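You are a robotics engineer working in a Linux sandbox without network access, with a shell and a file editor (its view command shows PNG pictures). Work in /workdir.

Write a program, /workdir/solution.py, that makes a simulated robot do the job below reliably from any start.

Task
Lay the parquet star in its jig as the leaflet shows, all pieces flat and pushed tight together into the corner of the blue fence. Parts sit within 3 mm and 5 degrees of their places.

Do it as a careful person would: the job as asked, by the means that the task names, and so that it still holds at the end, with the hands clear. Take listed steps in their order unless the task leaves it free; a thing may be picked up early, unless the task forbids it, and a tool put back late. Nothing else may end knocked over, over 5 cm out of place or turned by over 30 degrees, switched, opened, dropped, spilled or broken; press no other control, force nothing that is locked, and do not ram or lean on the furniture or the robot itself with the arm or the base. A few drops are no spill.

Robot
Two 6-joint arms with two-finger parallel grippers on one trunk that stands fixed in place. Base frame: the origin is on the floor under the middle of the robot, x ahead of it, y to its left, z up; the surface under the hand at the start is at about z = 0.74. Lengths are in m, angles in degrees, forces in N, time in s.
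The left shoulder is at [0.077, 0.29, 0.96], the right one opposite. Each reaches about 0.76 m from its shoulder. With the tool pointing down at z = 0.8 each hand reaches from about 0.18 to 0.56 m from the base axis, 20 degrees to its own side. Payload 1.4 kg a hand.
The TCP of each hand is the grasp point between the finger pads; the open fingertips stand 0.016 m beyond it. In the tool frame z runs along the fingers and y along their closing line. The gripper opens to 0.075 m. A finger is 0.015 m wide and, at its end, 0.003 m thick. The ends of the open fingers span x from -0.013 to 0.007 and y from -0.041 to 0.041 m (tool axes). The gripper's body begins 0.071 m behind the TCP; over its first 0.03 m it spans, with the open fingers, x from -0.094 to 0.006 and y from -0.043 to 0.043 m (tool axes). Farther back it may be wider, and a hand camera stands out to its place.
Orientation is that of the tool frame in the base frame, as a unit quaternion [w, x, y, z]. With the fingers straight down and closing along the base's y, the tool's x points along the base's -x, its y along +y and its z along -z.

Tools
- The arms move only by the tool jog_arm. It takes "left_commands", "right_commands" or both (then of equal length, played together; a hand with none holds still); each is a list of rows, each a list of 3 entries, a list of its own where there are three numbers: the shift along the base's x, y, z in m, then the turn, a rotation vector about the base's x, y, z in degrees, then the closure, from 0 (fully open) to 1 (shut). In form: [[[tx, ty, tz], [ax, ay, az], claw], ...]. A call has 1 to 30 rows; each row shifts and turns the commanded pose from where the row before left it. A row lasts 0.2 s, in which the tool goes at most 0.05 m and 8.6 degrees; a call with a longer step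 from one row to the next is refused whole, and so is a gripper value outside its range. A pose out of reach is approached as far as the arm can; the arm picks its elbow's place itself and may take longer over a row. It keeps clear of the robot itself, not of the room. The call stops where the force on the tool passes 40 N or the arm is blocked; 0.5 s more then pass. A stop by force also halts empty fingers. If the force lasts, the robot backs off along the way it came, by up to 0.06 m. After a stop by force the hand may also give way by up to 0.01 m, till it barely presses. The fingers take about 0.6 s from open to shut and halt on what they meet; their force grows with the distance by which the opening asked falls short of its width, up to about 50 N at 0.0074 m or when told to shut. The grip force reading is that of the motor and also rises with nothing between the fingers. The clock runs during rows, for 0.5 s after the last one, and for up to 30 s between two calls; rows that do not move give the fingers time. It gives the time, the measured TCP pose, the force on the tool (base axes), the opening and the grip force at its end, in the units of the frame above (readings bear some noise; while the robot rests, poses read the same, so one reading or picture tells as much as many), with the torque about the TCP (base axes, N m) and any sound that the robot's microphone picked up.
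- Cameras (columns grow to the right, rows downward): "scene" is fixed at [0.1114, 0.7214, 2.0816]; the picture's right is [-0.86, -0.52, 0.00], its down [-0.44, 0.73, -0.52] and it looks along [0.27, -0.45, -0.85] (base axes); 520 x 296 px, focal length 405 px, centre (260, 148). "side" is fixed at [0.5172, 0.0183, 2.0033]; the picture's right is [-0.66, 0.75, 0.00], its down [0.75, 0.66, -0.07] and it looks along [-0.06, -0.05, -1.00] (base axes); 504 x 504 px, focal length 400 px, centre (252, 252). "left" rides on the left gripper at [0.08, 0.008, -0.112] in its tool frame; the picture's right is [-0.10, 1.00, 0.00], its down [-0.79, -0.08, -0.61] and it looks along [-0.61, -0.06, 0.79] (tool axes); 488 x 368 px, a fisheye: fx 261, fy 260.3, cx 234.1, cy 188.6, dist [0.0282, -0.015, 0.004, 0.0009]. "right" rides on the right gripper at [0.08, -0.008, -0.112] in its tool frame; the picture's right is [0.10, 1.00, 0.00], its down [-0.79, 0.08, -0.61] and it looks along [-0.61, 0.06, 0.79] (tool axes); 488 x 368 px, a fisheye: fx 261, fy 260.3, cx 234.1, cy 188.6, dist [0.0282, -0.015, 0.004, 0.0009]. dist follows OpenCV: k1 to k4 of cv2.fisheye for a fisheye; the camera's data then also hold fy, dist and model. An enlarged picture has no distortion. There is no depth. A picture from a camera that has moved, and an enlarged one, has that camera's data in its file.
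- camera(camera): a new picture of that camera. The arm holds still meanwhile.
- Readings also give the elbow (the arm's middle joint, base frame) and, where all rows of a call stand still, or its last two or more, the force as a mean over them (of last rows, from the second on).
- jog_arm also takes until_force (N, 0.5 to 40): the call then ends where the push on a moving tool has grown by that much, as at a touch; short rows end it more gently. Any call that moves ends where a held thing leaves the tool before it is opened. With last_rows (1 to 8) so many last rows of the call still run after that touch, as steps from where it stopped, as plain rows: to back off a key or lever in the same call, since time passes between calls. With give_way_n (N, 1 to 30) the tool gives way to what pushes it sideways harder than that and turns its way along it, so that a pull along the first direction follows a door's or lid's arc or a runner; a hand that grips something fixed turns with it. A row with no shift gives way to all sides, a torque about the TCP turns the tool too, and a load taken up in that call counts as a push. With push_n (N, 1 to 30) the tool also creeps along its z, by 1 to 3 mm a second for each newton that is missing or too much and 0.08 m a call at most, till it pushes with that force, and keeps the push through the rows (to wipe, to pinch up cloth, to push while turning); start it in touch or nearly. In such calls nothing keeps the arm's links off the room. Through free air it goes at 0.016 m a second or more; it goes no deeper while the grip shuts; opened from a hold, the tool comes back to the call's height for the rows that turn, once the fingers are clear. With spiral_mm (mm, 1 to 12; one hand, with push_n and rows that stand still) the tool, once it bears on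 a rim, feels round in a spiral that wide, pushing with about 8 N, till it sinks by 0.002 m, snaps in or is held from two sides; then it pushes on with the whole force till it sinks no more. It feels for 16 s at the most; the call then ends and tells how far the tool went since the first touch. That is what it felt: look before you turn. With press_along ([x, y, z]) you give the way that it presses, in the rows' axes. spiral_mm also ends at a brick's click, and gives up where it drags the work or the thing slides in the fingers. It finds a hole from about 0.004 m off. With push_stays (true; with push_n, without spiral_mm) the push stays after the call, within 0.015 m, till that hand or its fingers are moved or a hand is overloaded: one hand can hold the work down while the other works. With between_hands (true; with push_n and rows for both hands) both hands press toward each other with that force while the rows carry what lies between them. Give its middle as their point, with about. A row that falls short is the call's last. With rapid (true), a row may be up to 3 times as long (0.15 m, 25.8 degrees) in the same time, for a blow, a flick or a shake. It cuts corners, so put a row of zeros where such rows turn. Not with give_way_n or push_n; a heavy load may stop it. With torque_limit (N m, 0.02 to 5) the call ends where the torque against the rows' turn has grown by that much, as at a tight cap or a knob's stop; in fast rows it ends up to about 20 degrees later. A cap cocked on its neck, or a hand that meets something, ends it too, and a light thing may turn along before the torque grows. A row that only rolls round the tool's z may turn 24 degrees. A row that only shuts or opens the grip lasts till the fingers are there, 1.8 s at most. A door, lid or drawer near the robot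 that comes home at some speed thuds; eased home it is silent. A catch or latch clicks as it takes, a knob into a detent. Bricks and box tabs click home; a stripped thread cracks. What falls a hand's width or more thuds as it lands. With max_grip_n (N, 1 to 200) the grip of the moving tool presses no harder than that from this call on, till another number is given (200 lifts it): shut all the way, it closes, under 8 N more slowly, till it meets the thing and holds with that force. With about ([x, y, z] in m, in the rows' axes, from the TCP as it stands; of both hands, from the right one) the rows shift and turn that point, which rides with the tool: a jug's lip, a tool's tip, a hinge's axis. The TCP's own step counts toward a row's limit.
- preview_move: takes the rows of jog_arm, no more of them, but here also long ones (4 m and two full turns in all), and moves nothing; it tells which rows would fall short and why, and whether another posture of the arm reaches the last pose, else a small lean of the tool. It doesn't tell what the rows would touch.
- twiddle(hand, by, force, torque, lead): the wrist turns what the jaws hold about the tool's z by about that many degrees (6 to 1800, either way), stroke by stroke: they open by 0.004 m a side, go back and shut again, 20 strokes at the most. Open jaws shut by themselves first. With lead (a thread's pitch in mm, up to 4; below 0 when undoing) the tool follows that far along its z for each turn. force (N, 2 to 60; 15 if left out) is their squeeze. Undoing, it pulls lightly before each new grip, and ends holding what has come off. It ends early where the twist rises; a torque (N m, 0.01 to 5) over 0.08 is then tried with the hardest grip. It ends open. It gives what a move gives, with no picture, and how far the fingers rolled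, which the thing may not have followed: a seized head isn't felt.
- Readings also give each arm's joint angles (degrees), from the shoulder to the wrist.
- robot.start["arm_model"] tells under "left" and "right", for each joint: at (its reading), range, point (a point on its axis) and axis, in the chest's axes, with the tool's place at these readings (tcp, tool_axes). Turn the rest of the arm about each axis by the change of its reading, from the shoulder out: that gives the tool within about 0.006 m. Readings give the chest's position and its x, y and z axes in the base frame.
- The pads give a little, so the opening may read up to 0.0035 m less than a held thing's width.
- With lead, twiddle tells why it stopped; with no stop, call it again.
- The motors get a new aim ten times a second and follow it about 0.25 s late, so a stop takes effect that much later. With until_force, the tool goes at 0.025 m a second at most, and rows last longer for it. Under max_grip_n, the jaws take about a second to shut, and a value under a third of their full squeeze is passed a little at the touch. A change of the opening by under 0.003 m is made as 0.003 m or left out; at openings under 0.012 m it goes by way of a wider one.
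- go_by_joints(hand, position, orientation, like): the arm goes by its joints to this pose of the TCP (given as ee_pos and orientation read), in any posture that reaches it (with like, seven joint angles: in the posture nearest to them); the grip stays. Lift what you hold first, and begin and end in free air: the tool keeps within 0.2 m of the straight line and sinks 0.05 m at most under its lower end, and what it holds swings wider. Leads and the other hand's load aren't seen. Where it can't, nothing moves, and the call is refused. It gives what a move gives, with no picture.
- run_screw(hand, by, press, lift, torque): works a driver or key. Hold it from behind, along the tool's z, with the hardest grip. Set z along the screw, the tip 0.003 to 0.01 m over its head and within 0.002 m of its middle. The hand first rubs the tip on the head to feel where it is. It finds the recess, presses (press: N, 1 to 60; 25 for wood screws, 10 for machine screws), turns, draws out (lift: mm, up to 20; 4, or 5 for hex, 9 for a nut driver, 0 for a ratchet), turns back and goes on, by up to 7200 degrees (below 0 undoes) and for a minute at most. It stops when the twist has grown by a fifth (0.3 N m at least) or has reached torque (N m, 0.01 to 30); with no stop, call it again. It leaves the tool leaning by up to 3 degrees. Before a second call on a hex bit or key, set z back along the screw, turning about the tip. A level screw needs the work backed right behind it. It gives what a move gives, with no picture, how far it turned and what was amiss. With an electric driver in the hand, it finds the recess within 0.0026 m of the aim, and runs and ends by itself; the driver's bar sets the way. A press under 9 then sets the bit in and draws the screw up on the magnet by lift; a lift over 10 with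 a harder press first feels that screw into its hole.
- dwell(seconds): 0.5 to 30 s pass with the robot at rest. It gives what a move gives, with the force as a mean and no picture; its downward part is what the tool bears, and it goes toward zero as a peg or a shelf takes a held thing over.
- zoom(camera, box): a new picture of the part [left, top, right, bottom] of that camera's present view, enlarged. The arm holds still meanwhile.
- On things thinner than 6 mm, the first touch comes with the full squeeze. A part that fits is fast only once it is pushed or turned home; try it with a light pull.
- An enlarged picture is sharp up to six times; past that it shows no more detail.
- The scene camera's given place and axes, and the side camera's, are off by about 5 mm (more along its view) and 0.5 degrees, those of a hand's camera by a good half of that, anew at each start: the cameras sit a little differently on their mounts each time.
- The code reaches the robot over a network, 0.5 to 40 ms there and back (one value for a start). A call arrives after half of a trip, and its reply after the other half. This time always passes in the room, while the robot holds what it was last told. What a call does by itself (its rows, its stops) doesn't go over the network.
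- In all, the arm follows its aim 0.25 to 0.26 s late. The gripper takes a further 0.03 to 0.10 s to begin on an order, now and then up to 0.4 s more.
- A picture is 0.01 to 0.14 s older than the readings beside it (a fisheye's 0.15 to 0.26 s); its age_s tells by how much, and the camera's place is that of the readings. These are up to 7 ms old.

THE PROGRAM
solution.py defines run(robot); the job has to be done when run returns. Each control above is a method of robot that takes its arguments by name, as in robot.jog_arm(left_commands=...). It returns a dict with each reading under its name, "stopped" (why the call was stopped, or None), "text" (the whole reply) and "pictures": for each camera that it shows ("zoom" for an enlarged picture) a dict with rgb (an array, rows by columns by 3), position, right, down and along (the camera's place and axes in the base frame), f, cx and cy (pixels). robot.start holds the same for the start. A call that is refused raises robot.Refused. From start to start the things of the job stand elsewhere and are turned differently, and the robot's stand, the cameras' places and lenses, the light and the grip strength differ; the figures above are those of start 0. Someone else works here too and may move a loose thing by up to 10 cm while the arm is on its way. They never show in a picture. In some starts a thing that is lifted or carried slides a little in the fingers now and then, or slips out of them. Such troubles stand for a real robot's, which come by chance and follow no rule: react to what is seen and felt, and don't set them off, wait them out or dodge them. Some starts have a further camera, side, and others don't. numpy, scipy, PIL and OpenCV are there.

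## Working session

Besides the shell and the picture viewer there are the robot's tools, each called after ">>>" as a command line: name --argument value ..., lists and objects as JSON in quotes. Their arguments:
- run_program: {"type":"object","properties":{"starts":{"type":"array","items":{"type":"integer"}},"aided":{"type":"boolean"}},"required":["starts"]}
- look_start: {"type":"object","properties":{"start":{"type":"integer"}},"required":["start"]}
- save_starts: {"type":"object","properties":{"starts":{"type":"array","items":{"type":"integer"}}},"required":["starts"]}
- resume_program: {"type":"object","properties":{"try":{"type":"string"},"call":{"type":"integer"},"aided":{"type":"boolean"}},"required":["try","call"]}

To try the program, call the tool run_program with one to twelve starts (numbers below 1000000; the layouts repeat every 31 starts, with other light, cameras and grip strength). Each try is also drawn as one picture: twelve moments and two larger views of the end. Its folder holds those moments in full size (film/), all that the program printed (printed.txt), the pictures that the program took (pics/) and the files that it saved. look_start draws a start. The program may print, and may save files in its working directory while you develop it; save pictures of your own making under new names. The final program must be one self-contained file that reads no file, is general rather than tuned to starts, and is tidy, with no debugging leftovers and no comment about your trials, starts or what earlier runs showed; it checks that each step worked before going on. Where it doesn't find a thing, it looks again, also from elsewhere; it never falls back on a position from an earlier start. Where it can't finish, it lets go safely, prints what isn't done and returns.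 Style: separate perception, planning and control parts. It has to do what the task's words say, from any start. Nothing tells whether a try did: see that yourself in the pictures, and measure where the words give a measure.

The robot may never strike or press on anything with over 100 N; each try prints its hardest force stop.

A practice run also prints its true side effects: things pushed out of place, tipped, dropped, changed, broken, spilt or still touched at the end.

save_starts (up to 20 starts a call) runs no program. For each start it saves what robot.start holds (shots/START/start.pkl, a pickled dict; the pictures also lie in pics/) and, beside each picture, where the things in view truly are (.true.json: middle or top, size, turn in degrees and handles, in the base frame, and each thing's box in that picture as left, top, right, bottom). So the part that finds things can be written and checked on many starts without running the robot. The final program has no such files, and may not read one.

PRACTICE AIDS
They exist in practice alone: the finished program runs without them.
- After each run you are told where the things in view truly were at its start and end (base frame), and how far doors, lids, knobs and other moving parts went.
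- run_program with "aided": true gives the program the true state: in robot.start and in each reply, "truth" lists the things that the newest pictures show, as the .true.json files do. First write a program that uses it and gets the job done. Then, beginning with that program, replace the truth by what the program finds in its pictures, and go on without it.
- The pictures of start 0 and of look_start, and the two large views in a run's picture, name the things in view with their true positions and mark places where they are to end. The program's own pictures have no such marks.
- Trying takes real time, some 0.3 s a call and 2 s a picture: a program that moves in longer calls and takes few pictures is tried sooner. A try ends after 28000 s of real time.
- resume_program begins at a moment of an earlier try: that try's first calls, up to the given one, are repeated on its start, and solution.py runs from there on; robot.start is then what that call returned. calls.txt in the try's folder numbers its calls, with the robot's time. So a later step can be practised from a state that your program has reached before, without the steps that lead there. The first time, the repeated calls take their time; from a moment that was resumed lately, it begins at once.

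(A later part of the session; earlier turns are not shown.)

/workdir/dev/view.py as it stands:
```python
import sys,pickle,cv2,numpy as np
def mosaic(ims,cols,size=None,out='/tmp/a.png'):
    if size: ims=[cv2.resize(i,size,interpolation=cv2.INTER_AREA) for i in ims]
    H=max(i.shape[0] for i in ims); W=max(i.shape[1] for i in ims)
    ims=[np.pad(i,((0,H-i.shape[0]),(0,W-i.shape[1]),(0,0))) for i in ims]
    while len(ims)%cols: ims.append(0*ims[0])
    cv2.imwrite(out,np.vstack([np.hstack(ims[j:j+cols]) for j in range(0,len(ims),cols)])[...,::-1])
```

```bash
cd /workdir; for s in 104 106; do echo "== $s"; grep -E "BUTTER|STRAY|RAKE|raked|sought|STOPPED|ANEW|SEARCH|lower False|picked False|UNFIN" runs/036_start$s/log.txt | cut -c1-130; done
```

```text
== 104
  51 BUTTER tilted r12 (575,-293,825 h1 t70 r90)
  67       STRAY r12 (564,-284,z8 n1.00)
  72       STRAY r12 (564,-284,z8 n1.00)
  73 RAKE right r12 (538,-185,759 h-58 t0 r0) by [  9. -34.] cost -1.4
  76    raked True
  76    sought False (572,-311,-55)
  81       STRAY r12 (565,-283,z8 n1.00)
  87       STRAY r12 (565,-282,z7 n1.00)
  87 RAKE right r12 (565,-228,754 h90 t0 r0) by [  -0. -125.] cost 0.3
  91    raked True
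  91    sought False (565,-382,-55)
 103    sought True (539,-328,-71)
 151 BUTTER tilted r1 (572,310,823 h1 t70 r90)
 230 BUTTER level s11 (481,-401,796 h-81 t24 r0)
 320 BUTTER level m15 (495,-71,793 h41 t12 r0)
 438 BUTTER level m3 (440,81,795 h10 t24 r0)
 501 BUTTER level s7 (499,-50,795 h27 t24 r0)
 509       STRAY s10 (489,-52,z32 n1.00)
 513       STRAY s10 (489,-52,z32 n1.00)
 514 RAKE right s10 (529,-30,779 h10 t18 r0) by [-65. -38.] cost -0.8
 518    raked True
 518    sought False (437,-82,-62)
 520    sought True (434,-80,41)
 524    STOPPED stopped in row 5 (right hand): the held thing left the tool; the commanded pose is now the measured one
 526 BUTTER tilted s10 (433,-78,839 h31 t70 r-0)
 538    STOPPED stopped in row 6 (right hand): the held thing left the tool; the commanded pose is now the measured one
 612 BUTTER level w4 (465,57,793 h-45 t12 r0)
 626 BUTTER tilted w9 (439,65,839 h-32 t70 r0)
 639       STRAY w9 (467,94,z19 n-0.01)
 643       STRAY w9 (476,111,z19 n-0.00)
 643 RAKE left w9 (482,118,770 h-46 t0 r0) by [-29. -34.] cost 8.7
 647    raked True
 647    sought False (452,84,139)
 650       STRAY w9 (448,99,z19 n0.00)
 652       STRAY w9 (448,99,z20 n0.00)
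 652 RAKE left w9 (443,71,771 h-9 t0 r0) by [ 8. 44.] cost 8.7
 655    raked True
 655    sought False (455,135,170)
 666    sought False (455,135,170)
 668     lower False [-1.53  1.04 12.39] F [-2.6  3.2 20.8]
 668     picked False 56.6
 728       STRAY m3 (428,-91,z23 n0.97)
 731    sought True (426,-91,19)
 731 SEARCH, have 19
 886 BUTTER level t0 (670,299,794 h-24 t35 r0)
 942       STRAY t0 (393,-65,z20 n0.94)
 944       STRAY t0 (395,-65,z24 n0.93)
 949    raked False
 949    sought True (394,-66,-93)
1063    STOPPED stopped in row 9 (left hand): the force on the tool passed its limit at 40 N (the readings are from after the stop
1063    STOPPED stopped (left hand): the force on the tool passed its limit at 40 N (the readings are from after the stop); the co
1119 BUTTER level r2 (401,-47,796 h-90 t24 r0)
1132       STRAY r2 (400,-43,z30 n1.00)
1142       STRAY r2 (398,-44,z31 n1.00)
1143 RAKE right r2 (426,-44,776 h-23 t0 r0) by [-100.    0.] cost -0.4
1147    raked True
1147    sought False (318,-44,-90)
1163       STRAY r2 (308,-85,z24 n0.16)
1167    raked False
1176    sought False (318,-44,-90)
1176 SEARCH, have 19
1252       STRAY r2 (305,-49,z21 n0.23)
1256    raked False
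1261       STRAY r2 (304,-63,z22 n0.09)
1265    raked False
1282    sought False (318,-44,-90)
1282 SEARCH, have 19
1380       STRAY r2 (303,-43,z20 n0.15)
1383    raked False
1383    sought False (318,-44,-90)
1383 SEARCH, have 19
1477    sought False (318,-44,-90)
1477 SEARCH, have 19
1567       STRAY r2 (305,-57,z21 n0.16)
1575    raked False
1583    sought False (318,-44,-90)
1583 SEARCH, have 19
1682    sought False (318,-44,-90)
1682 UNFINISHED a ash strip is nowhere to be seen {'carry': 33, 'butter': 11, 'seek': 17, 'rake': 6, 'push': 42, 'fetch': 9, 'sear
== 106
  97 BUTTER tilted s1 (510,258,839 h-5 t70 r0)
 113       STRAY s1 (449,144,z39 n0.02)
 115    raked False
 115    sought False (479,244,-8)
 122 BUTTER level s0 (505,214,793 h-5 t12 r0)
 133    sought True (552,249,46)
 135     lower False [-8.69 -0.43 20.88] F [-0.2  4.4 31.2]
 135     picked False 73.1
 172 BUTTER tilted t13 (570,-90,839 h22 t70 r0)
 184       STRAY t13 (580,-146,z11 n0.88)
 187       STRAY t13 (581,-147,z10 n0.87)
 188 RAKE right t13 (636,-162,773 h-23 t36 r0) by [-24.   6.] cost -1.9
 192    raked True
 192    sought False (562,-142,138)
 194       STRAY t13 (572,-145,z8 n0.91)
 198       STRAY t13 (568,-145,z9 n0.96)
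 198 RAKE right t13 (582,-116,758 h-3 t18 r0) by [-13. -22.] cost -2.1
 202    raked True
 202    sought False (558,-163,142)
 204    sought True (563,-154,145)
 214 BUTTER level t8 (468,268,794 h41 t-15 r0)
 248 BUTTER tilted t14 (496,-325,839 h-3 t70 r0)
 313 BUTTER level w6 (475,105,794 h-80 t35 r0)
 326       STRAY w6 (485,89,z37 n-0.21)
 333       STRAY w6 (471,102,z31 n0.00)
 333 RAKE right w6 (492,81,786 h43 t36 r0) by [-32.  31.] cost 9.5
 337    raked True
 337    sought False (445,127,-134)
 356    sought False (445,127,-134)
 367 BUTTER level w10 (453,215,793 h-33 t24 r0)
 382 BUTTER level w7 (312,-100,794 h-96 t24 r0)
 391     lower False [-3.4  -2.19  9.6 ] F [-9.1  4.  28.2]
 391     picked False 56.4
 405     lower False [ 19.58 -17.04  15.03] F [ 0.9 -2.5 14.8]
 410     lower False [-4.16 -0.96 18.65] F [-0.3  3.3 33.3]
 457    sought True (470,260,165)
 490       STRAY w11 (461,120,z31 n0.00)
 497    sought True (471,258,165)
 500       STRAY w11 (461,120,z31 n0.00)
 503       STRAY w11 (459,118,z31 n0.01)
 505       STRAY w11 (461,120,z31 n0.00)
 508       STRAY w11 (460,119,z32 n-0.01)
 508 RAKE left w11 (452,126,783 h35 t0 r0) by [ 32. -32.] cost 9.2
 512    raked True
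 512    sought False (485,93,-136)
 517    sought True (468,50,43)
 525    sought True (468,262,165)
 530       STRAY w11 (474,96,z31 n-0.01)
 533    sought True (469,49,41)
 544     lower False [-2.36  4.74 20.98] F [-2.8 -3.5 38.6]
 544     picked False 56.4
 552 BUTTER level w11 (469,73,798 h-1 t35 r0)
 563     lower False [11.01 -8.34 14.54] F [-3.  -3.  18.6]
 648 ANEW T2 A(0.1,-1.2,-0.0) T2(-52.6,-0.0,0.3) D1(-1.1,-2.5,0.3) D2(0.2,-1.4,0.3)
 692    sought False (468,259,-178)
 736 UNFINISHED piece 7 of 20 (walnut diamond) could not be laid {'carry': 21, 'push': 24, 'butter': 9, 'seek': 14, 'rake': 4, 'fe
```

```bash
cd /workdir; python - <<'EOF'
import cv2,numpy as np
ims=[cv2.resize(cv2.imread('runs/036_start%d/end.png'%s),(600,600)) for s in (104,106,109)]
cv2.imwrite('/tmp/a.png',np.hstack(ims))
EOF
```

```text
(no output)
```

View /tmp/a.png

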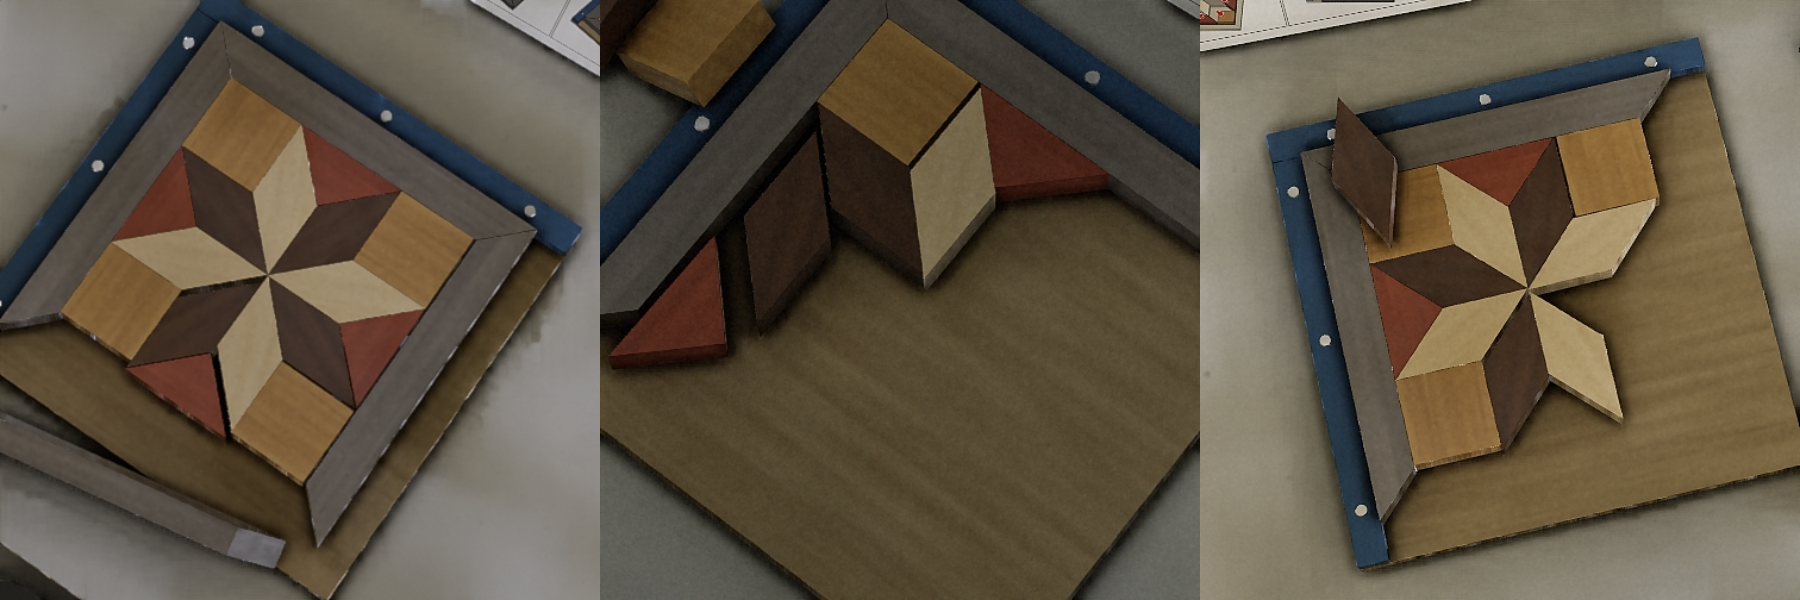

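```bash
cd /workdir; awk '$1>=305 && $1<=740' runs/036_start106/log.txt | cut -c1-170 | grep -v "lower True\|stroke lag" | head -170
```

```text
 305       pic 70 l tip [-0.76  0.12 -1.3 ] seen 3 0.90  
 305 CARRY left w6 (423,508,88) (422,510,748 h110 t35 r0) open 57 -> (-121,-86,-112) final cost 4.9
 308     picked True 37.4
 313 BUTTER level w6 (475,105,794 h-80 t35 r0)
 318       pic 71 l tip [1.61 0.31 1.  ] seen 9 0.86 J0.84 w6 moved 20
 321       pic 72 l tip [-1.5  -1.78 -0.88] seen 10 0.76 J0.65 LOST w6 0.95
 324       pic 73 l tip [ 0.22 -0.08 -0.16] seen 7 0.80 J0.78 
 324    carried False off [13.81 12.2 ] -22.6
 324 SEEK w6 (480,96,-135)
 326       pic 74 l tip [-0.32  0.94  0.14] seen 8 0.79 J0.82 
 326       STRAY w6 (485,89,z37 n-0.21)
 333       pic 75 r tip [ 1.73 -2.22 -1.64] seen 8 0.80 J0.82 
 333       STRAY w6 (471,102,z31 n0.00)
 333 RAKE right w6 (492,81,786 h43 t36 r0) by [-32.  31.] cost 9.5
 337    raked True
 337    sought False (445,127,-134)
 337 SEEK w6 (445,127,-134)
 343       pic 76 l tip [ 1.54  1.11 -0.11] seen 9 0.77 J0.65 t13 moved 9
 346       pic 77 l tip [-0.16  0.47  0.13] seen 7 0.70  
 349       pic 78 l tip [-0.76 -1.1   0.34] seen 8 0.76 J0.65 t13 moved 5
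 352       pic 79 l tip [-0.04  0.13  0.44] seen 10 0.79 J0.61 t13 moved 4
 355       pic 80 l tip [-0.55  0.75 -0.63] seen 10 0.81 J0.69 
 356    sought False (445,127,-134)
 360       pic 81 l tip [-0.36 -1.5   0.27] seen 1 0.94  
 360 CARRY left w10 (307,410,84) (306,411,747 h107 t24 r0) open 57 -> (-121,-80,-112) final cost 2.2
 362     picked True 37.4
 367 BUTTER level w10 (453,215,793 h-33 t24 r0)
 372       pic 82 l tip [ 2.6   1.24 -0.27] seen 6 0.75 J0.49 w10 moved 50 t13 moved 5
 374       pic 83 l tip [0.52 0.08 0.76] seen 5 0.79 J0.51 w10 moved 8
 374    carried False off [ -0.33 172.51] -83.9
 378       pic 84 l tip [-2.17  1.76 -0.32] seen 5 0.80  t14 moved 5
 378 CARRY left w7 (287,-115,60) (287,-116,747 h-97 t24 r0) open 57 -> (-117,-80,67) final cost 3.1
 380     picked True 37.4
 382 BUTTER level w7 (312,-100,794 h-96 t24 r0)
 385       pic 85 l tip [-0.64  0.35  1.14] seen 5 0.83  w7 moved 31
 385    carried False off [-190.2  -188.54] -10.9
 389       pic 86 l tip [ 0.23 -1.52 -0.67] seen 8 0.79  
 389 CARRY left w10 (469,264,-16) (470,264,747 h6 t24 r0) open 57 -> (-117,-80,-112) final cost 2.9
 391     lower False [-3.4  -2.19  9.6 ] F [-9.1  4.  28.2]
 391     picked False 56.4
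 394       pic 87 l tip [ 0.34 -0.    0.64] seen 8 0.79  
 394    carried False off [ -0.88 173.61] -81.5
 397       pic 88 l tip [0.05 0.63 0.58] seen 4 0.83  
 397 CARRY left w7 (279,-98,56) (278,-99,747 h-101 t24 r0) open 57 -> (-117,-80,67) final cost 3.2
 399     picked True 37.4
 403       pic 89 l tip [ 0.83 -2.46  0.12] seen 7 0.83 J0.85 held 0.86 [-2.42 -0.03  2.23] -1.2
 405     lower False [ 19.58 -17.04  15.03] F [ 0.9 -2.5 14.8]
 408       pic 90 l tip [-0.66  0.25 -1.16] seen 7 0.84 J0.79 t13 moved 18 held 0.92 [-5.6   0.7   7.95] -4.0
 410     lower False [-4.16 -0.96 18.65] F [-0.3  3.3 33.3]
 417       pic 91 l tip [0.7  2.1  0.82] seen 5 0.85  w7 moved 13
 417    carried False off [-191.81 -187.42] -10.6
 425       pic 92 r tip [0.28 0.44 1.14] seen 9 0.83  
 426 CARRY right w11 (425,-147,8) (425,-147,747 h-15 t24 r0) open 57 -> (-126,-80,67) final cost 2.6
 428     picked True 37.4
 432       pic 93 r tip [-0.22 -0.78  0.58] seen 6 0.84  held 0.89 [-3.38 -0.13  1.37] -1.0
 437       pic 94 r tip [-1.12  1.97 -1.11] seen 9 0.81 J0.85 t13 moved 19
 437    carried True off [ 1.91 -4.61] -0.3
 445       pic 95 l tip [ 1.83 -0.16 -1.04] seen 7 0.76 J0.71 LOST w10 0.55
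 446 PUSH left t13 (410,129,179) (390,108,758 h-47 t-3 r0) open 0 by [71. -9.] gain 46.9 expect (448,130,180)
 454       pic 96 l tip [-0.82 -1.21 -0.04] seen 9 0.71 J0.68 w11 moved 5 t13 moved 19
 454    pushed (430,130,179) miss [-18.55  -0.4 ] -0.2 | A(0.1,-1.8,0.0) T1(0.3,-3.6,0.0) T2(-23.7,-0.4,-0.2) D1(0.8,-3.1,1.3) D2(-9.6,-12.2,-10.9)
 454 SEEK w10 (470,263,-14)
 456       pic 97 l tip [-0.64  0.82 -0.06] seen 8 0.79 J0.64 FOUND w10(470,260,165)
 457    sought True (470,260,165)
 464       pic 98 r tip [ 1.76 -1.    0.32] seen 9 0.81 J0.76 w10 moved 5
 465 PUSH right t13 (430,130,180) (416,102,761 h49 t37 r0) open 0 by [41. 15.] gain 18.3 expect (454,131,180)
 471       pic 99 r tip [-0.21 -0.45 -0.17] seen 9 0.75 J0.60 m5 moved 15 t8 moved 16 w11 moved 18 t13 moved 9
 471    pushed (463,130,180) miss [ 8.86 -0.33] 0.1 | A(0.1,-2.0,0.0) T1(0.3,-22.5,0.0) T2(9.6,0.1,0.1) D1(6.8,-14.2,15.7) D2(-5.2,-29.6,-6.0)
 479       pic 100 l tip [0.28 1.23 0.22] seen 10 0.76 J0.77 
 480 PUSH left t8 (546,25,90) (518,14,760 h-16 t29 r0) open 0 by [14. 56.] gain 52.3 expect (546,49,90)
 487       pic 101 l tip [-0.98 -2.02  0.35] seen 11 0.80 J0.79 m5 moved 4 t8 moved 9
 487    pushed (545,40,89) miss [-0.54 -8.86] -0.3 | A(0.1,-1.6,0.0) T1(-0.2,-9.5,-0.3) T2(9.6,0.1,0.1) D1(1.7,-2.7,3.8) D2(-14.5,-13.4,0.0)
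 489       pic 102 l tip [-0.41 -0.12 -0.91] seen 12 0.76 J0.61 LOST w10 0.69 w11 moved 7 t13 moved 17
 490       STRAY w11 (461,120,z31 n0.00)
 490 SEEK w10 (469,255,165)
 492       pic 103 l tip [ 0.3   0.52 -0.13] seen 9 0.76 J0.51 
 494       pic 104 l tip [1.07 1.16 0.74] seen 7 0.72 J0.57 FOUND w11(471,78,68)
 497       pic 105 l tip [-1.55 -0.59  0.3 ] seen 11 0.75 J0.58 FOUND w10(471,258,165)
 497    sought True (471,258,165)
 500       pic 106 l tip [0.84 0.55 0.29] seen 10 0.77 J0.74 w10 moved 5
 500       STRAY w11 (461,120,z31 n0.00)
 502       pic 107 l tip [-0.15 -0.13 -0.57] seen 10 0.76 J0.69 
 503       STRAY w11 (459,118,z31 n0.01)
 503 SEEK w11 (470,76,67)
 505       pic 108 l tip [ 0.08  0.32 -0.69] seen 10 0.76 J0.64 LOST w10 0.78
 505       STRAY w11 (461,120,z31 n0.00)
 507       pic 109 l tip [-0.42 -1.84  0.19] seen 7 0.83 J0.76 
 508       STRAY w11 (460,119,z32 n-0.01)
 508 RAKE left w11 (452,126,783 h35 t0 r0) by [ 32. -32.] cost 9.2
 512    raked True
 512    sought False (485,93,-136)
 512 SEEK w11 (485,93,-136)
 513       pic 110 l tip [ 0.26  0.99 -0.09] seen 7 0.79 J0.81 m5 moved 15 t8 moved 8
 517       pic 111 l tip [-0.33 -0.78 -0.11] seen 8 0.82 J0.76 FOUND w11(468,50,43)
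 517    sought True (468,50,43)
 517 SEEK w10 (468,257,158)
 520       pic 112 l tip [-1.01 -0.31  1.21] seen 9 0.74 J0.57 
 522       pic 113 l tip [ 1.07  0.2  -0.67] seen 7 0.74  
 525       pic 114 l tip [-1.42 -0.51  0.84] seen 6 0.72  FOUND w10(468,262,165)
 525    sought True (468,262,165)
 525 fetch ['w11']
 530       pic 115 l tip [ 1.73  1.04 -0.25] seen 10 0.75  
 530       STRAY w11 (474,96,z31 n-0.01)
 530 SEEK w11 (468,49,41)
 533       pic 116 l tip [ 0.31  0.04 -0.88] seen 13 0.75 J0.58 FOUND w11(469,49,41)
 533    sought True (469,49,41)
 533 fetch ['w11']
 535 PUSH left w11 (469,49,41) (446,6,758 h-13 t4 r0) open 0 by [-28.  53.] gain 7.3 expect (463,69,7)
 542       pic 117 l tip [-1.17 -2.08  0.63] seen 11 0.79 J0.72 m5 moved 5
 542    pushed (461,66,6) miss [-1.55 -3.17] -1.9 | A(0.1,-1.6,0.0) T1(0.1,-17.9,0.3) T2(-7.5,0.1,-0.1) D1(1.3,-19.1,22.7)
 542 CARRY left w11 (461,66,6) (460,67,758 h-17 t12 r0) open 57 -> (-108,-80,67) final cost 1.1
 544     lower False [-2.36  4.74 20.98] F [-2.8 -3.5 38.6]
 544     picked False 56.4
 547       pic 118 l tip [ 0.14  0.1  -0.54] seen 11 0.77 J0.59 t8 moved 5
 547    carried False off [-16.78 -23.85] -61.1
 547 CARRY left w11 (462,66,6) (464,66,760 h-16 t35 r0) open 55 -> (-108,-80,67) final cost 1.7
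 550     picked True 37.4
 552 BUTTER level w11 (469,73,798 h-1 t35 r0)
 556       pic 119 l tip [-0.54 -0.22  0.23] seen 10 0.74 J0.78 w10 moved 6 t13 moved 7
 556    carried False off [-19.66 -21.14] -45.1
 556 CARRY left w11 (459,69,22) (461,69,760 h-0 t35 r0) open 51 -> (-108,-80,67) final cost 1.6
 559     picked True 37.4
 562       pic 120 l tip [-0.93 -1.05  0.63] seen 5 0.75  held 0.85 [ 1.05 -0.16  1.04] 1.1
 563     lower False [11.01 -8.34 14.54] F [-3.  -3.  18.6]
 566       pic 121 l tip [-0.48  0.46 -0.1 ] seen 4 0.80  m5 moved 4 held 0.82 [ 0.35 -0.05 -0.58] 0.3
 570       pic 122 l tip [ 1.14  0.11 -0.94] seen 9 0.81 J0.85 FOUND w6(452,124,22) t13 moved 32
 570    carried True off [-0.92 -3.93] 0.5
 577       pic 123 r tip [ 0.07 -0.5  -0.15] seen 11 0.86 J0.76 
 579 PUSH right m5 (512,47,51) (519,12,762 h14 t44 r0) open 0 by [-9. 41.] gain 38.9 expect (508,69,22)
 586       pic 124 r tip [ 0.19 -0.22  0.75] seen 8 0.89  t8 moved 10
 586    pushed (505,69,22) miss [-2.69 -0.82] 0.1 | A(0.1,-1.2,0.0) T2(-48.5,0.3,-0.0) D1(-6.8,-0.2,-0.3) D2(-10.6,-4.0,-0.3)
 594       pic 125 l tip [ 1.34  2.04 -0.6 ] seen 10 0.89 J0.90 
 595 PUSH left w11 (475,92,67) (436,90,758 h-35 t1 r0) open 0 by [32.  5.] gain 13.6 expect (485,96,67)
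 601       pic 126 l tip [-0.61 -1.95  0.55] seen 9 0.83 J0.64 
 602    pushed (484,96,67) miss [-0.68 -0.07] -0.4 | A(0.1,-1.4,-0.0) T2(-60.7,0.3,-0.0) D1(-1.7,-1.7,0.1)
 610       pic 127 r tip [-0.33  0.57 -0.6 ] seen 10 0.87 J0.68 
 612 PUSH right t13 (405,130,180) (356,131,759 h33 t15 r0) open 0 by [22.  3.] gain 6.6 expect (413,131,180)
 617       pic 128 r tip [-1.43  1.56  0.62] seen 9 0.86  
 617    pushed (412,130,-180) miss [-1.25 -0.57] 0.6 | A(0.1,-1.5,0.0) T2(-53.3,-0.0,0.5) D1(-1.4,-2.3,0.3)
 626       pic 129 l tip [ 0.95  1.6  -0.02] seen 9 0.85  
 628 PUSH left t13 (412,130,-180) (361,136,758 h-134 t0 r0) open 27 by [31. -9.] gain 1.4 expect (416,130,180)
 633       pic 130 l tip [ 0.34 -0.19  0.11] seen 9 0.86  
 633    pushed (412,130,-180) miss [-3.7  -0.35] 0.6 | A(0.1,-1.1,0.0) T2(-53.4,-0.1,0.6) D1(-1.6,-2.3,0.3)
 635 PUSH left t13 (412,130,-180) (361,141,758 h-43 t-8 r0) open 0 by [20. -2.] gain 0.8 expect (414,130,179)
 640       pic 131 l tip [-0.64 -1.98 -0.25] seen 10 0.73 J0.68 w10 moved 11
 640    pushed (412,130,-180) miss [-1.94 -0.02] 1.5 | A(0.0,-1.2,0.0) T2(-53.3,-0.2,0.8) D1(-1.4,-2.2,0.6)
 643 PUSH left t13 (412,130,-180) (364,139,758 h-38 t6 r0) open 0 by [22. -3.] gain 1.0 expect (418,130,180)
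 648       pic 132 l tip [ 0.16 -0.41 -0.04] seen 9 0.74 J0.66 t13 moved 5
 648    pushed (413,130,-180) miss [-4.83 -0.15] 0.2 | A(0.1,-1.2,-0.0) T2(-52.6,-0.0,0.3) D1(-1.1,-2.5,0.3) D2(0.2,-1.4,0.3)
 648 ANEW T2 A(0.1,-1.2,-0.0) T2(-52.6,-0.0,0.3) D1(-1.1,-2.5,0.3) D2(0.2,-1.4,0.3)
 648 fetch ['t13']
 651 DRAG left t13 (413,130,-180) (450,128,773 h-10 t48 r-90) open 0 by [-42. -25.] gain 2.7 expect (377,109,-180)
 654       pic 133 l tip [0.43 1.05 0.97] seen 8 0.79  
 659       pic 134 l tip [ 0.41 -0.97 -1.5 ] seen 6 0.78 J0.62 LOST w10 0.50 t13 moved 41
 659    pushed (412,130,180) miss [35.64 20.68] -0.2 | A(0.1,-1.1,0.0) D1(-1.5,-2.5,0.1)
 659 fetch ['t13']
 662 DRAG left t13 (412,130,180) (428,145,773 h-42 t48 r90) open 0 by [-24. -20.] gain 2.5 expect (394,115,180)
 665       pic 135 l tip [-0.56 -0.2   0.67] seen 9 0.87 J0.63 
 671       pic 136 l tip [ 0.59 -0.25 -1.21] seen 10 0.82 J0.64 t13 moved 23
 671    pushed (412,129,180) miss [17.82 14.46] -0.0 | D1(-1.5,-2.4,0.2)
 671 fetch ['t13']
 673 DRAG left t13 (412,129,180) (448,104,786 h-42 t48 r90) open 35 by [-29. -11.] gain 1.7 expect (389,121,180)
 676       pic 137 l tip [0.39 0.52 0.53] seen 11 0.83 J0.62 
 682       pic 138 l tip [-0.09 -0.24 -0.92] seen 8 0.77 J0.63 t13 moved 23
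 682    pushed (410,129,179) miss [21.11  8.58] -0.4 | D1(-1.5,-2.4,0.2)
 682 SEEK w10 (468,259,-178)
 684       pic 139 l tip [-0.64  0.42  0.11] seen 9 0.72 J0.60 
 686       pic 140 l tip [ 1.03  0.52 -0.64] seen 6 0.79  
 688       pic 141 l tip [-1.   -0.25  1.04] seen 7 0.85 J0.80 
 690       pic 142 l tip [0.53 2.28 0.61] seen 9 0.86 J0.63 
```

```bash
cd /workdir; for f in runs/0[23]*/log.txt; do grep -B4 -A5 "held thing left" $f | cut -c1-150 | grep -E "CARRY|STOPPED|carried|FOUND|moved|LOST" | sed "s|^|$(basename $(dirname $f)) |"; done | cut -c1-190 | head -90
```

```text
034_start103  312 CARRY right t12 (534,-252,-84) (540,-249,748 h96 t35 r0) open 57 -> (-133,-56,-180) final cost 1.8
034_start103  325    STOPPED stopped in row 6 (right hand): the held thing left the tool; the commanded pose is now the measured one
034_start103  330    carried False off [-2.52  0.53] -0.4
034_start106  805 CARRY right s17 (709,-280,26) (713,-278,749 h26 t45 r0) open 73 -> (-202,-196,90) final cost 3.0
034_start106  810    STOPPED stopped in row 20 (right hand): the held thing left the tool; the commanded pose is now the measured one
034_start106  815       pic 94 r tip [2.06 0.49 1.  ] seen 13 0.94  s17 moved 44
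034_start106  815    carried False off [ 81.92 -33.75] -16.5
034_start106  815 CARRY right s17 (466,-59,73) (461,-73,758 h73 t12 r0) open 70 -> (-199,-196,90) final cost 1.8
034_start106  819    STOPPED stopped in row 10 (right hand): the held thing left the tool; the commanded pose is now the measured one
034_start106  824    carried False off [ 2.49 -0.15] -6.8
034_start107  275 CARRY left r2 (472,32,92) (472,33,758 h-88 t12 r0) open 46 -> (-145,-26,-180) final cost 2.3
034_start107  281    STOPPED stopped in row 8 (left hand): the held thing left the tool; the commanded pose is now the measured one
034_start107  288       pic 43 l tip [-1.11 -0.32 -0.08] seen 6 0.83 J0.87 r2 moved 17
034_start107  288    carried False off [  75.44 -126.9 ] -94.7
034_start107  288 CARRY left r2 (472,34,87) (472,35,758 h-93 t12 r0) open 46 -> (-145,-26,-180) final cost 2.3
034_start114  687 CARRY right w16 (318,-164,99) (317,-163,746 h-58 t12 r0) open 57 -> (-171,-117,157) final cost 1.3
034_start114  692    STOPPED stopped in row 15 (right hand): the held thing left the tool; the commanded pose is now the measured one
034_start114  697       pic 78 r tip [ 1.23  0.9  -0.38] seen 13 0.88 J0.85 w16 moved 57
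034_start114  697    carried False off [ -38.24 -131.43] -42.4
034_start114  707 CARRY left w8 (273,394,110) (272,394,746 h-48 t12 r0) open 57 -> (-171,-117,157) final cost 1.4
034_start118 1256 CARRY right r10 (590,-360,-75) (592,-365,746 h105 t-15 r0) open 46 -> (-243,-127,-90) final cost 2.3
034_start118 1260    STOPPED stopped in row 13 (right hand): the held thing left the tool; the commanded pose is now the measured one
034_start118 1265       pic 143 r tip [-0.24  0.65 -0.62] seen 10 0.70  r10 moved 47
034_start118 1269       pic 144 r tip [0.27 1.   0.81] seen 2 0.91  LOST r10 0.73
034_start118 1272    carried False off [ 256.1  -244.35] 14.5
036_start104  521 CARRY right s10 (434,-80,41) (433,-80,758 h41 t12 r0) open 73 -> (-64,-202,0) final cost 1.4
036_start104  524    STOPPED stopped in row 5 (right hand): the held thing left the tool; the commanded pose is now the measured one
036_start104  531       pic 88 r tip [ 0.7  -0.85 -0.52] seen 12 0.83 J0.88 s10 moved 6
036_start104  531    carried False off [-100.41   76.27] 44.2
036_start104  535 CARRY right s11 (473,-405,8) (472,-405,746 h8 t12 r0) open 73 -> (-64,-202,0) final cost 1.5
036_start104  538    STOPPED stopped in row 6 (right hand): the held thing left the tool; the commanded pose is now the measured one
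036_start104  541       pic 90 r tip [ 0.46 -1.21  0.12] seen 6 0.69  s11 moved 5
036_start104  541    carried False off [ -42.59 -248.76] 9.6
036_start104  545 CARRY right s10 (432,-78,41) (431,-79,758 h41 t12 r0) open 73 -> (-64,-202,0) final cost 1.5
```

```bash
cd /workdir; cat dev/m.py; python dev/m.py 036_start106 3 76 77 78 79 80 90; awk '$1>=650 && $1<=735' runs/036_start104/log.txt | cut -c1-150 | grep -v "lower True\|stroke lag" | head -40
```

```text
import sys,cv2; sys.path[:0]=['/workdir/dev']
from view import mosaic
d=sys.argv[1]; cols=int(sys.argv[2]); names=sys.argv[3:]
ims=[cv2.imread('/workdir/runs/%s/%s.%s'%(d,n,'jpg' if n.isdigit() else 'png'))[...,::-1].copy() for n in names]
for im,n in zip(ims,names): cv2.putText(im,n,(4,14),0,.5,(255,255,0),1)
mosaic(ims,cols)
 650       STRAY w9 (448,99,z19 n0.00)
 652       pic 111 l tip [0.75 0.76 0.54] seen 7 0.83 J0.60 
 652       STRAY w9 (448,99,z20 n0.00)
 652 RAKE left w9 (443,71,771 h-9 t0 r0) by [ 8. 44.] cost 8.7
 655    raked True
 655    sought False (455,135,170)
 655 SEEK w9 (455,135,170)
 657       pic 112 l tip [-0.59 -1.94 -0.61] seen 16 0.76 J0.53 w4 moved 7
 659       pic 113 l tip [1.25 2.04 0.74] seen 16 0.78 J0.57 
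 661       pic 114 l tip [-1.42 -1.35  0.91] seen 16 0.76 J0.63 
 664       pic 115 l tip [0.31 0.68 0.33] seen 15 0.79 J0.62 
 666       pic 116 l tip [ 0.7   0.8  -0.76] seen 16 0.79 J0.62 
 666    sought False (455,135,170)
 666 CARRY left w4 (493,141,166) (492,142,746 h-37 t12 r0) open 57 -> (-174,-114,157) final cost 1.3
 668     lower False [-1.53  1.04 12.39] F [-2.6  3.2 20.8]
 668     picked False 56.6
 670       pic 117 l tip [-0.13  0.25 -0.16] seen 13 0.78 J0.69 
 670    carried False off [ 57.6  209.94] 12.1
 670 CARRY left w4 (494,141,166) (493,141,746 h9 t12 r0) open 57 -> (-174,-117,157) final cost 1.3
 672     picked True 37.5
 675       pic 118 l tip [-0.13  0.57 -0.53] seen 8 0.88  held 0.83 [-2.04  0.15  1.83] 0.5
 678       pic 119 l tip [ 0.25 -0.69 -0.12] seen 16 0.78 J0.63 
 678    carried True off [-1.51  1.61] 0.0
 680 PUSH left w4 (421,-67,154) (392,-95,761 h-94 t41 r0) open 0 by [15. 37.] gain 13.1 expect (430,-53,154)
 686       pic 120 l tip [-0.79 -0.16  0.54] seen 11 0.88  
 686    pushed (431,-54,153) miss [ 0.5  -0.86] -0.5 | D6(1.0,-0.5,-0.4)
 686 ===== D5
 691       pic 121 r tip [-0.18 -1.37 -0.41] seen 8 0.84 J0.64 
 692 CARRY right m6 (303,59,110) (303,58,746 h87 t12 r0) open 52 -> (-117,-177,113) final cost 1.8
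 694     picked True 37.5
 697       pic 122 r tip [-0.23  0.82  1.12] seen 6 0.89  held 0.78 [ 1.   -0.02 -0.94] 1.0
 700       pic 123 r tip [ 0.82 -0.57  0.1 ] seen 12 0.86  
 700    carried True off [-1.86 -0.35] 1.1
 702 PUSH right m6 (474,-132,110) (444,-140,758 h-52 t-5 r0) open 0 by [40. 17.] gain 17.5 expect (492,-124,108)
 709       pic 124 r tip [-0.28  2.71  0.1 ] seen 12 0.82 J0.78 
 709    pushed (491,-123,109) miss [-0.15  0.86] 0.6 | 
 709 ===== D8
 712       pic 125 r tip [ 0.42 -0.86 -0.7 ] seen 2 0.75  
 712 CARRY right m3 (425,158,36) (427,160,748 h58 t35 r0) open 57 -> (-174,-146,23) final cost 1.4
 714     picked True 37.5
```

View /tmp/a.png

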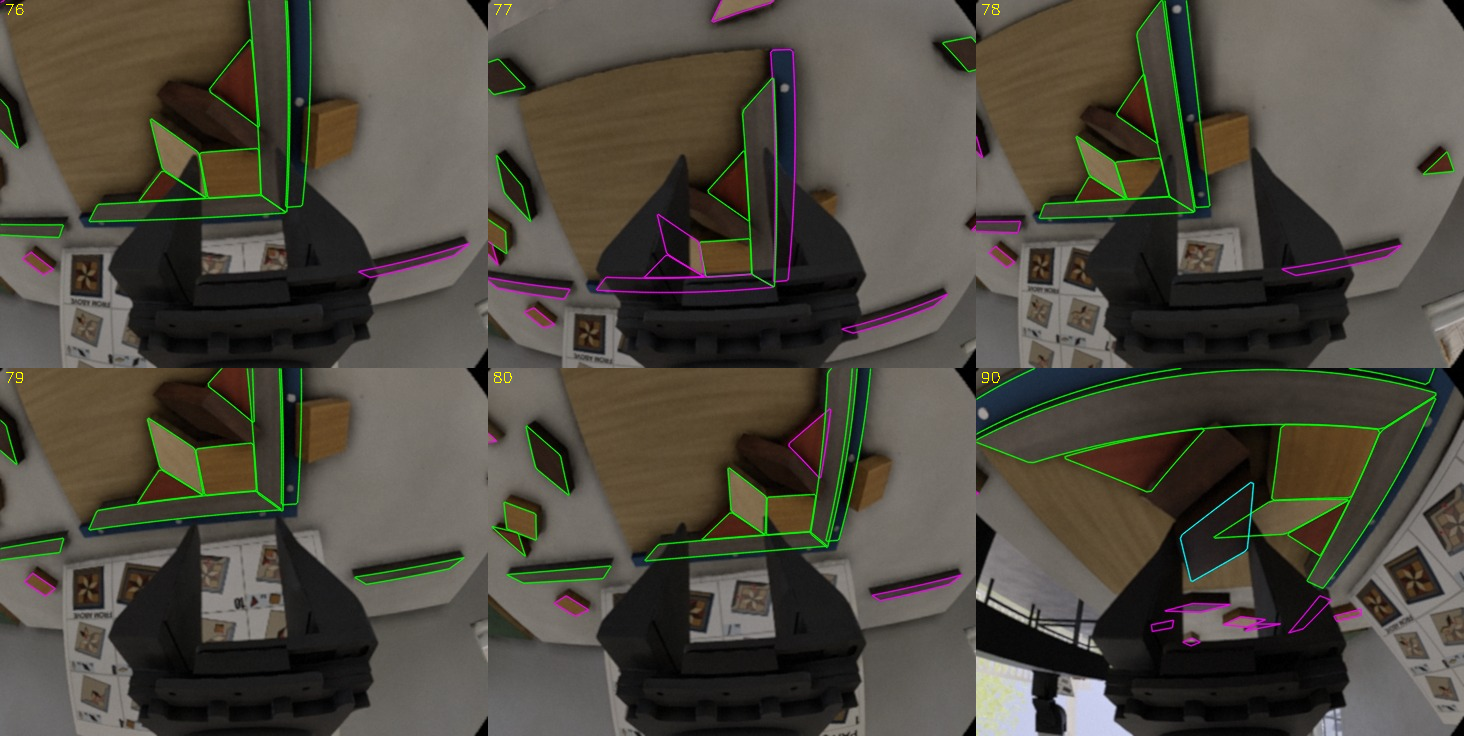

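```bash
cd /workdir; awk '$1>=758 && $1<=785' runs/036_start109/log.txt | cut -c1-150;  awk '$1>=1025 && $1<=1040' runs/036_start109/log.txt | cut -c1-150; awk '$1>=1147 && $1<=1177' runs/036_start104/log.txt | cut -c1-150; awk '$1>=573 && $1<=592' runs/036_start109/log.txt | cut -c1-150; awk '$1>=97 && $1<=122' runs/036_start106/log.txt | cut -c1-150
```

```text
 758 BUTTER tilted w3 (561,143,839 h-17 t70 r0)
 763       pic 145 l tip [-0.18 -3.81 -0.71] seen 16 0.85 J0.84 LOST w3 0.87
 765       pic 146 l tip [0.48 0.96 0.67] seen 9 0.82 J0.73 
 768       pic 147 l tip [-0.03 -0.92  0.24] seen 15 0.77 J0.56 
 768    carried False off [140.35 141.13] -58.3
 768 SEEK w3 (580,135,10)
 770       pic 148 l tip [0.05 0.7  0.03] seen 15 0.81 J0.54 
 772       pic 149 l tip [-0.09  1.02 -0.19] seen 15 0.83 J0.65 
 775       pic 150 l tip [-0.19  0.9   0.36] seen 14 0.70 J0.67 
 775       STRAY w3 (563,142,z30 n1.00)
 779       pic 151 l tip [-0.3  -0.41 -0.2 ] seen 15 0.84 J0.69 
 779    raked False
 781       pic 152 l tip [ 0.5  -0.63 -0.1 ] seen 11 0.80 J0.56 
 783       pic 153 l tip [-0.21  0.04 -1.15] seen 13 0.85 J0.70 
 783    sought False (580,136,10)
 783 SEARCH, have 19
 785       pic 154 l tip [-0.58 -1.35 -0.21] seen 18 0.84 J0.74 
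1028       pic 255 l tip [-0.22 -0.48  1.68] seen 7 0.77 J0.72 
1029       STRAY w3 (560,143,z31 n1.00)
1032       pic 256 l tip [-0.55 -1.6   0.01] seen 15 0.82 J0.68 
1032    raked False
1034       pic 257 l tip [ 0.42  1.53 -0.63] seen 14 0.86 J0.78 
1034       STRAY w3 (577,139,z50 n0.01)
1036       pic 258 l tip [-0.84 -2.25  0.55] seen 9 0.85 J0.81 
1036    raked False
1038       pic 259 l tip [-0.52  0.48 -0.55] seen 16 0.85 J0.77 
1147     stroke lag [ 1.1   2.06 -2.42] F [ 3.4  2.6 -1.3]
1147    raked True
1147    sought False (318,-44,-90)
1147 SEEK r2 (318,-44,-90)
1149       pic 197 r tip [-0.67  0.93  0.13] seen 8 0.75 J0.50 FOUND s5(413,-5,87) FOUND s11(404,-137,87)
1155       pic 198 r tip [ 0.05 -1.15 -0.39] seen 2 0.89  
1160       pic 199 r tip [-0.    0.06 -0.29] seen 7 0.77  FOUND t0(390,-68,-93) FOUND w4(427,-52,156)
1163       STRAY r2 (308,-85,z24 n0.16)
1165       pic 200 r tip [0.05 1.58 0.11] seen 9 0.86  FOUND m3(427,-91,19)
1167    raked False
1169       pic 201 r tip [ 0.98 -1.37 -0.48] seen 19 0.85 J0.78 
1174       pic 202 r tip [ 0.45  0.81 -1.01] seen 9 0.91  
1176    sought False (318,-44,-90)
1176 SEARCH, have 19
 573 RAKE left s5 (393,202,757 h-12 t36 r0) by [26. 15.] cost -1.8
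 575     lower True [ 1.34  0.26 -1.98] F [0.4 0.2 3. ]
 576     stroke lag [ 3.53 -0.37 -0.72] F [-2.9  0.8  3.8]
 576    raked True
 576    sought False (453,232,107)
 576 SEEK s5 (453,232,107)
 578       pic 110 l tip [ 0.32 -0.31  0.91] seen 15 0.85 J0.62 
 581       pic 111 l tip [ 0.84  1.17 -0.21] seen 8 0.86  
 584       pic 112 l tip [-0.82 -0.09 -0.19] seen 15 0.81 J0.69 
 587       pic 113 l tip [-0.15  0.31  0.41] seen 13 0.83 J0.68 
 589       pic 114 l tip [ 0.03 -0.2  -1.35] seen 13 0.82 J0.78 
 590    sought False (453,232,107)
  97 BUTTER tilted s1 (510,258,839 h-5 t70 r0)
 102       pic 27 l tip [ 0.85  0.86 -1.75] seen 5 0.81 J0.71 LOST s1 0.89
 102    carried False off [-44.27 141.97] -8.1
 102 SEEK s1 (479,244,-8)
 103       pic 28 l tip [0.1  1.55 0.95] seen 5 0.82 J0.66 
 106       pic 29 l tip [ 0.21  0.28 -0.71] seen 7 0.82 J0.58 
 108       pic 30 l tip [ 0.38 -1.78  2.35] seen 7 0.79 J0.82 
 110       pic 31 l tip [-0.8   1.28 -0.89] seen 6 0.80 J0.64 
 113       pic 32 l tip [ 0.35 -0.31 -0.77] seen 7 0.75 J0.71 
 113       STRAY s1 (449,144,z39 n0.02)
 115       pic 33 l tip [-0.16 -0.03  0.38] seen 5 0.78 J0.81 
 115    raked False
 115    sought False (479,244,-8)
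 119       pic 34 l tip [-0.86 -1.33 -0.85] seen 5 0.86 J0.62 s0 moved 67
 119 CARRY left s0 (465,310,80) (463,310,746 h-10 t12 r0) open 73 -> (-64,-70,90) final cost 1.4
 121     lower True [-1.36 -0.86  1.33] F [ 0.4 -0.1  1.2]
 121     picked True 53.7
 122 BUTTER level s0 (505,214,793 h-5 t12 r0)
```

```bash
cd /workdir; python - <<'EOF'
import sys,cv2; sys.path[:0]=['/workdir/dev']
from view import mosaic
L=[('109',148),('109',150),('109',151),('104',197),('104',199),('104',200),('109',110),('109',112),('104',112),('104',114),('106',28),('106',31)]
ims=[]
for s,n in L:
    im=cv2.imread('/workdir/runs/036_start%s/%d.jpg'%(s,n))[...,::-1].copy(); cv2.putText(im,'%s %d'%(s,n),(4,14),0,.5,(255,255,0),1); ims.append(im)
mosaic(ims,3)
EOF
```

```text
(no output)
```

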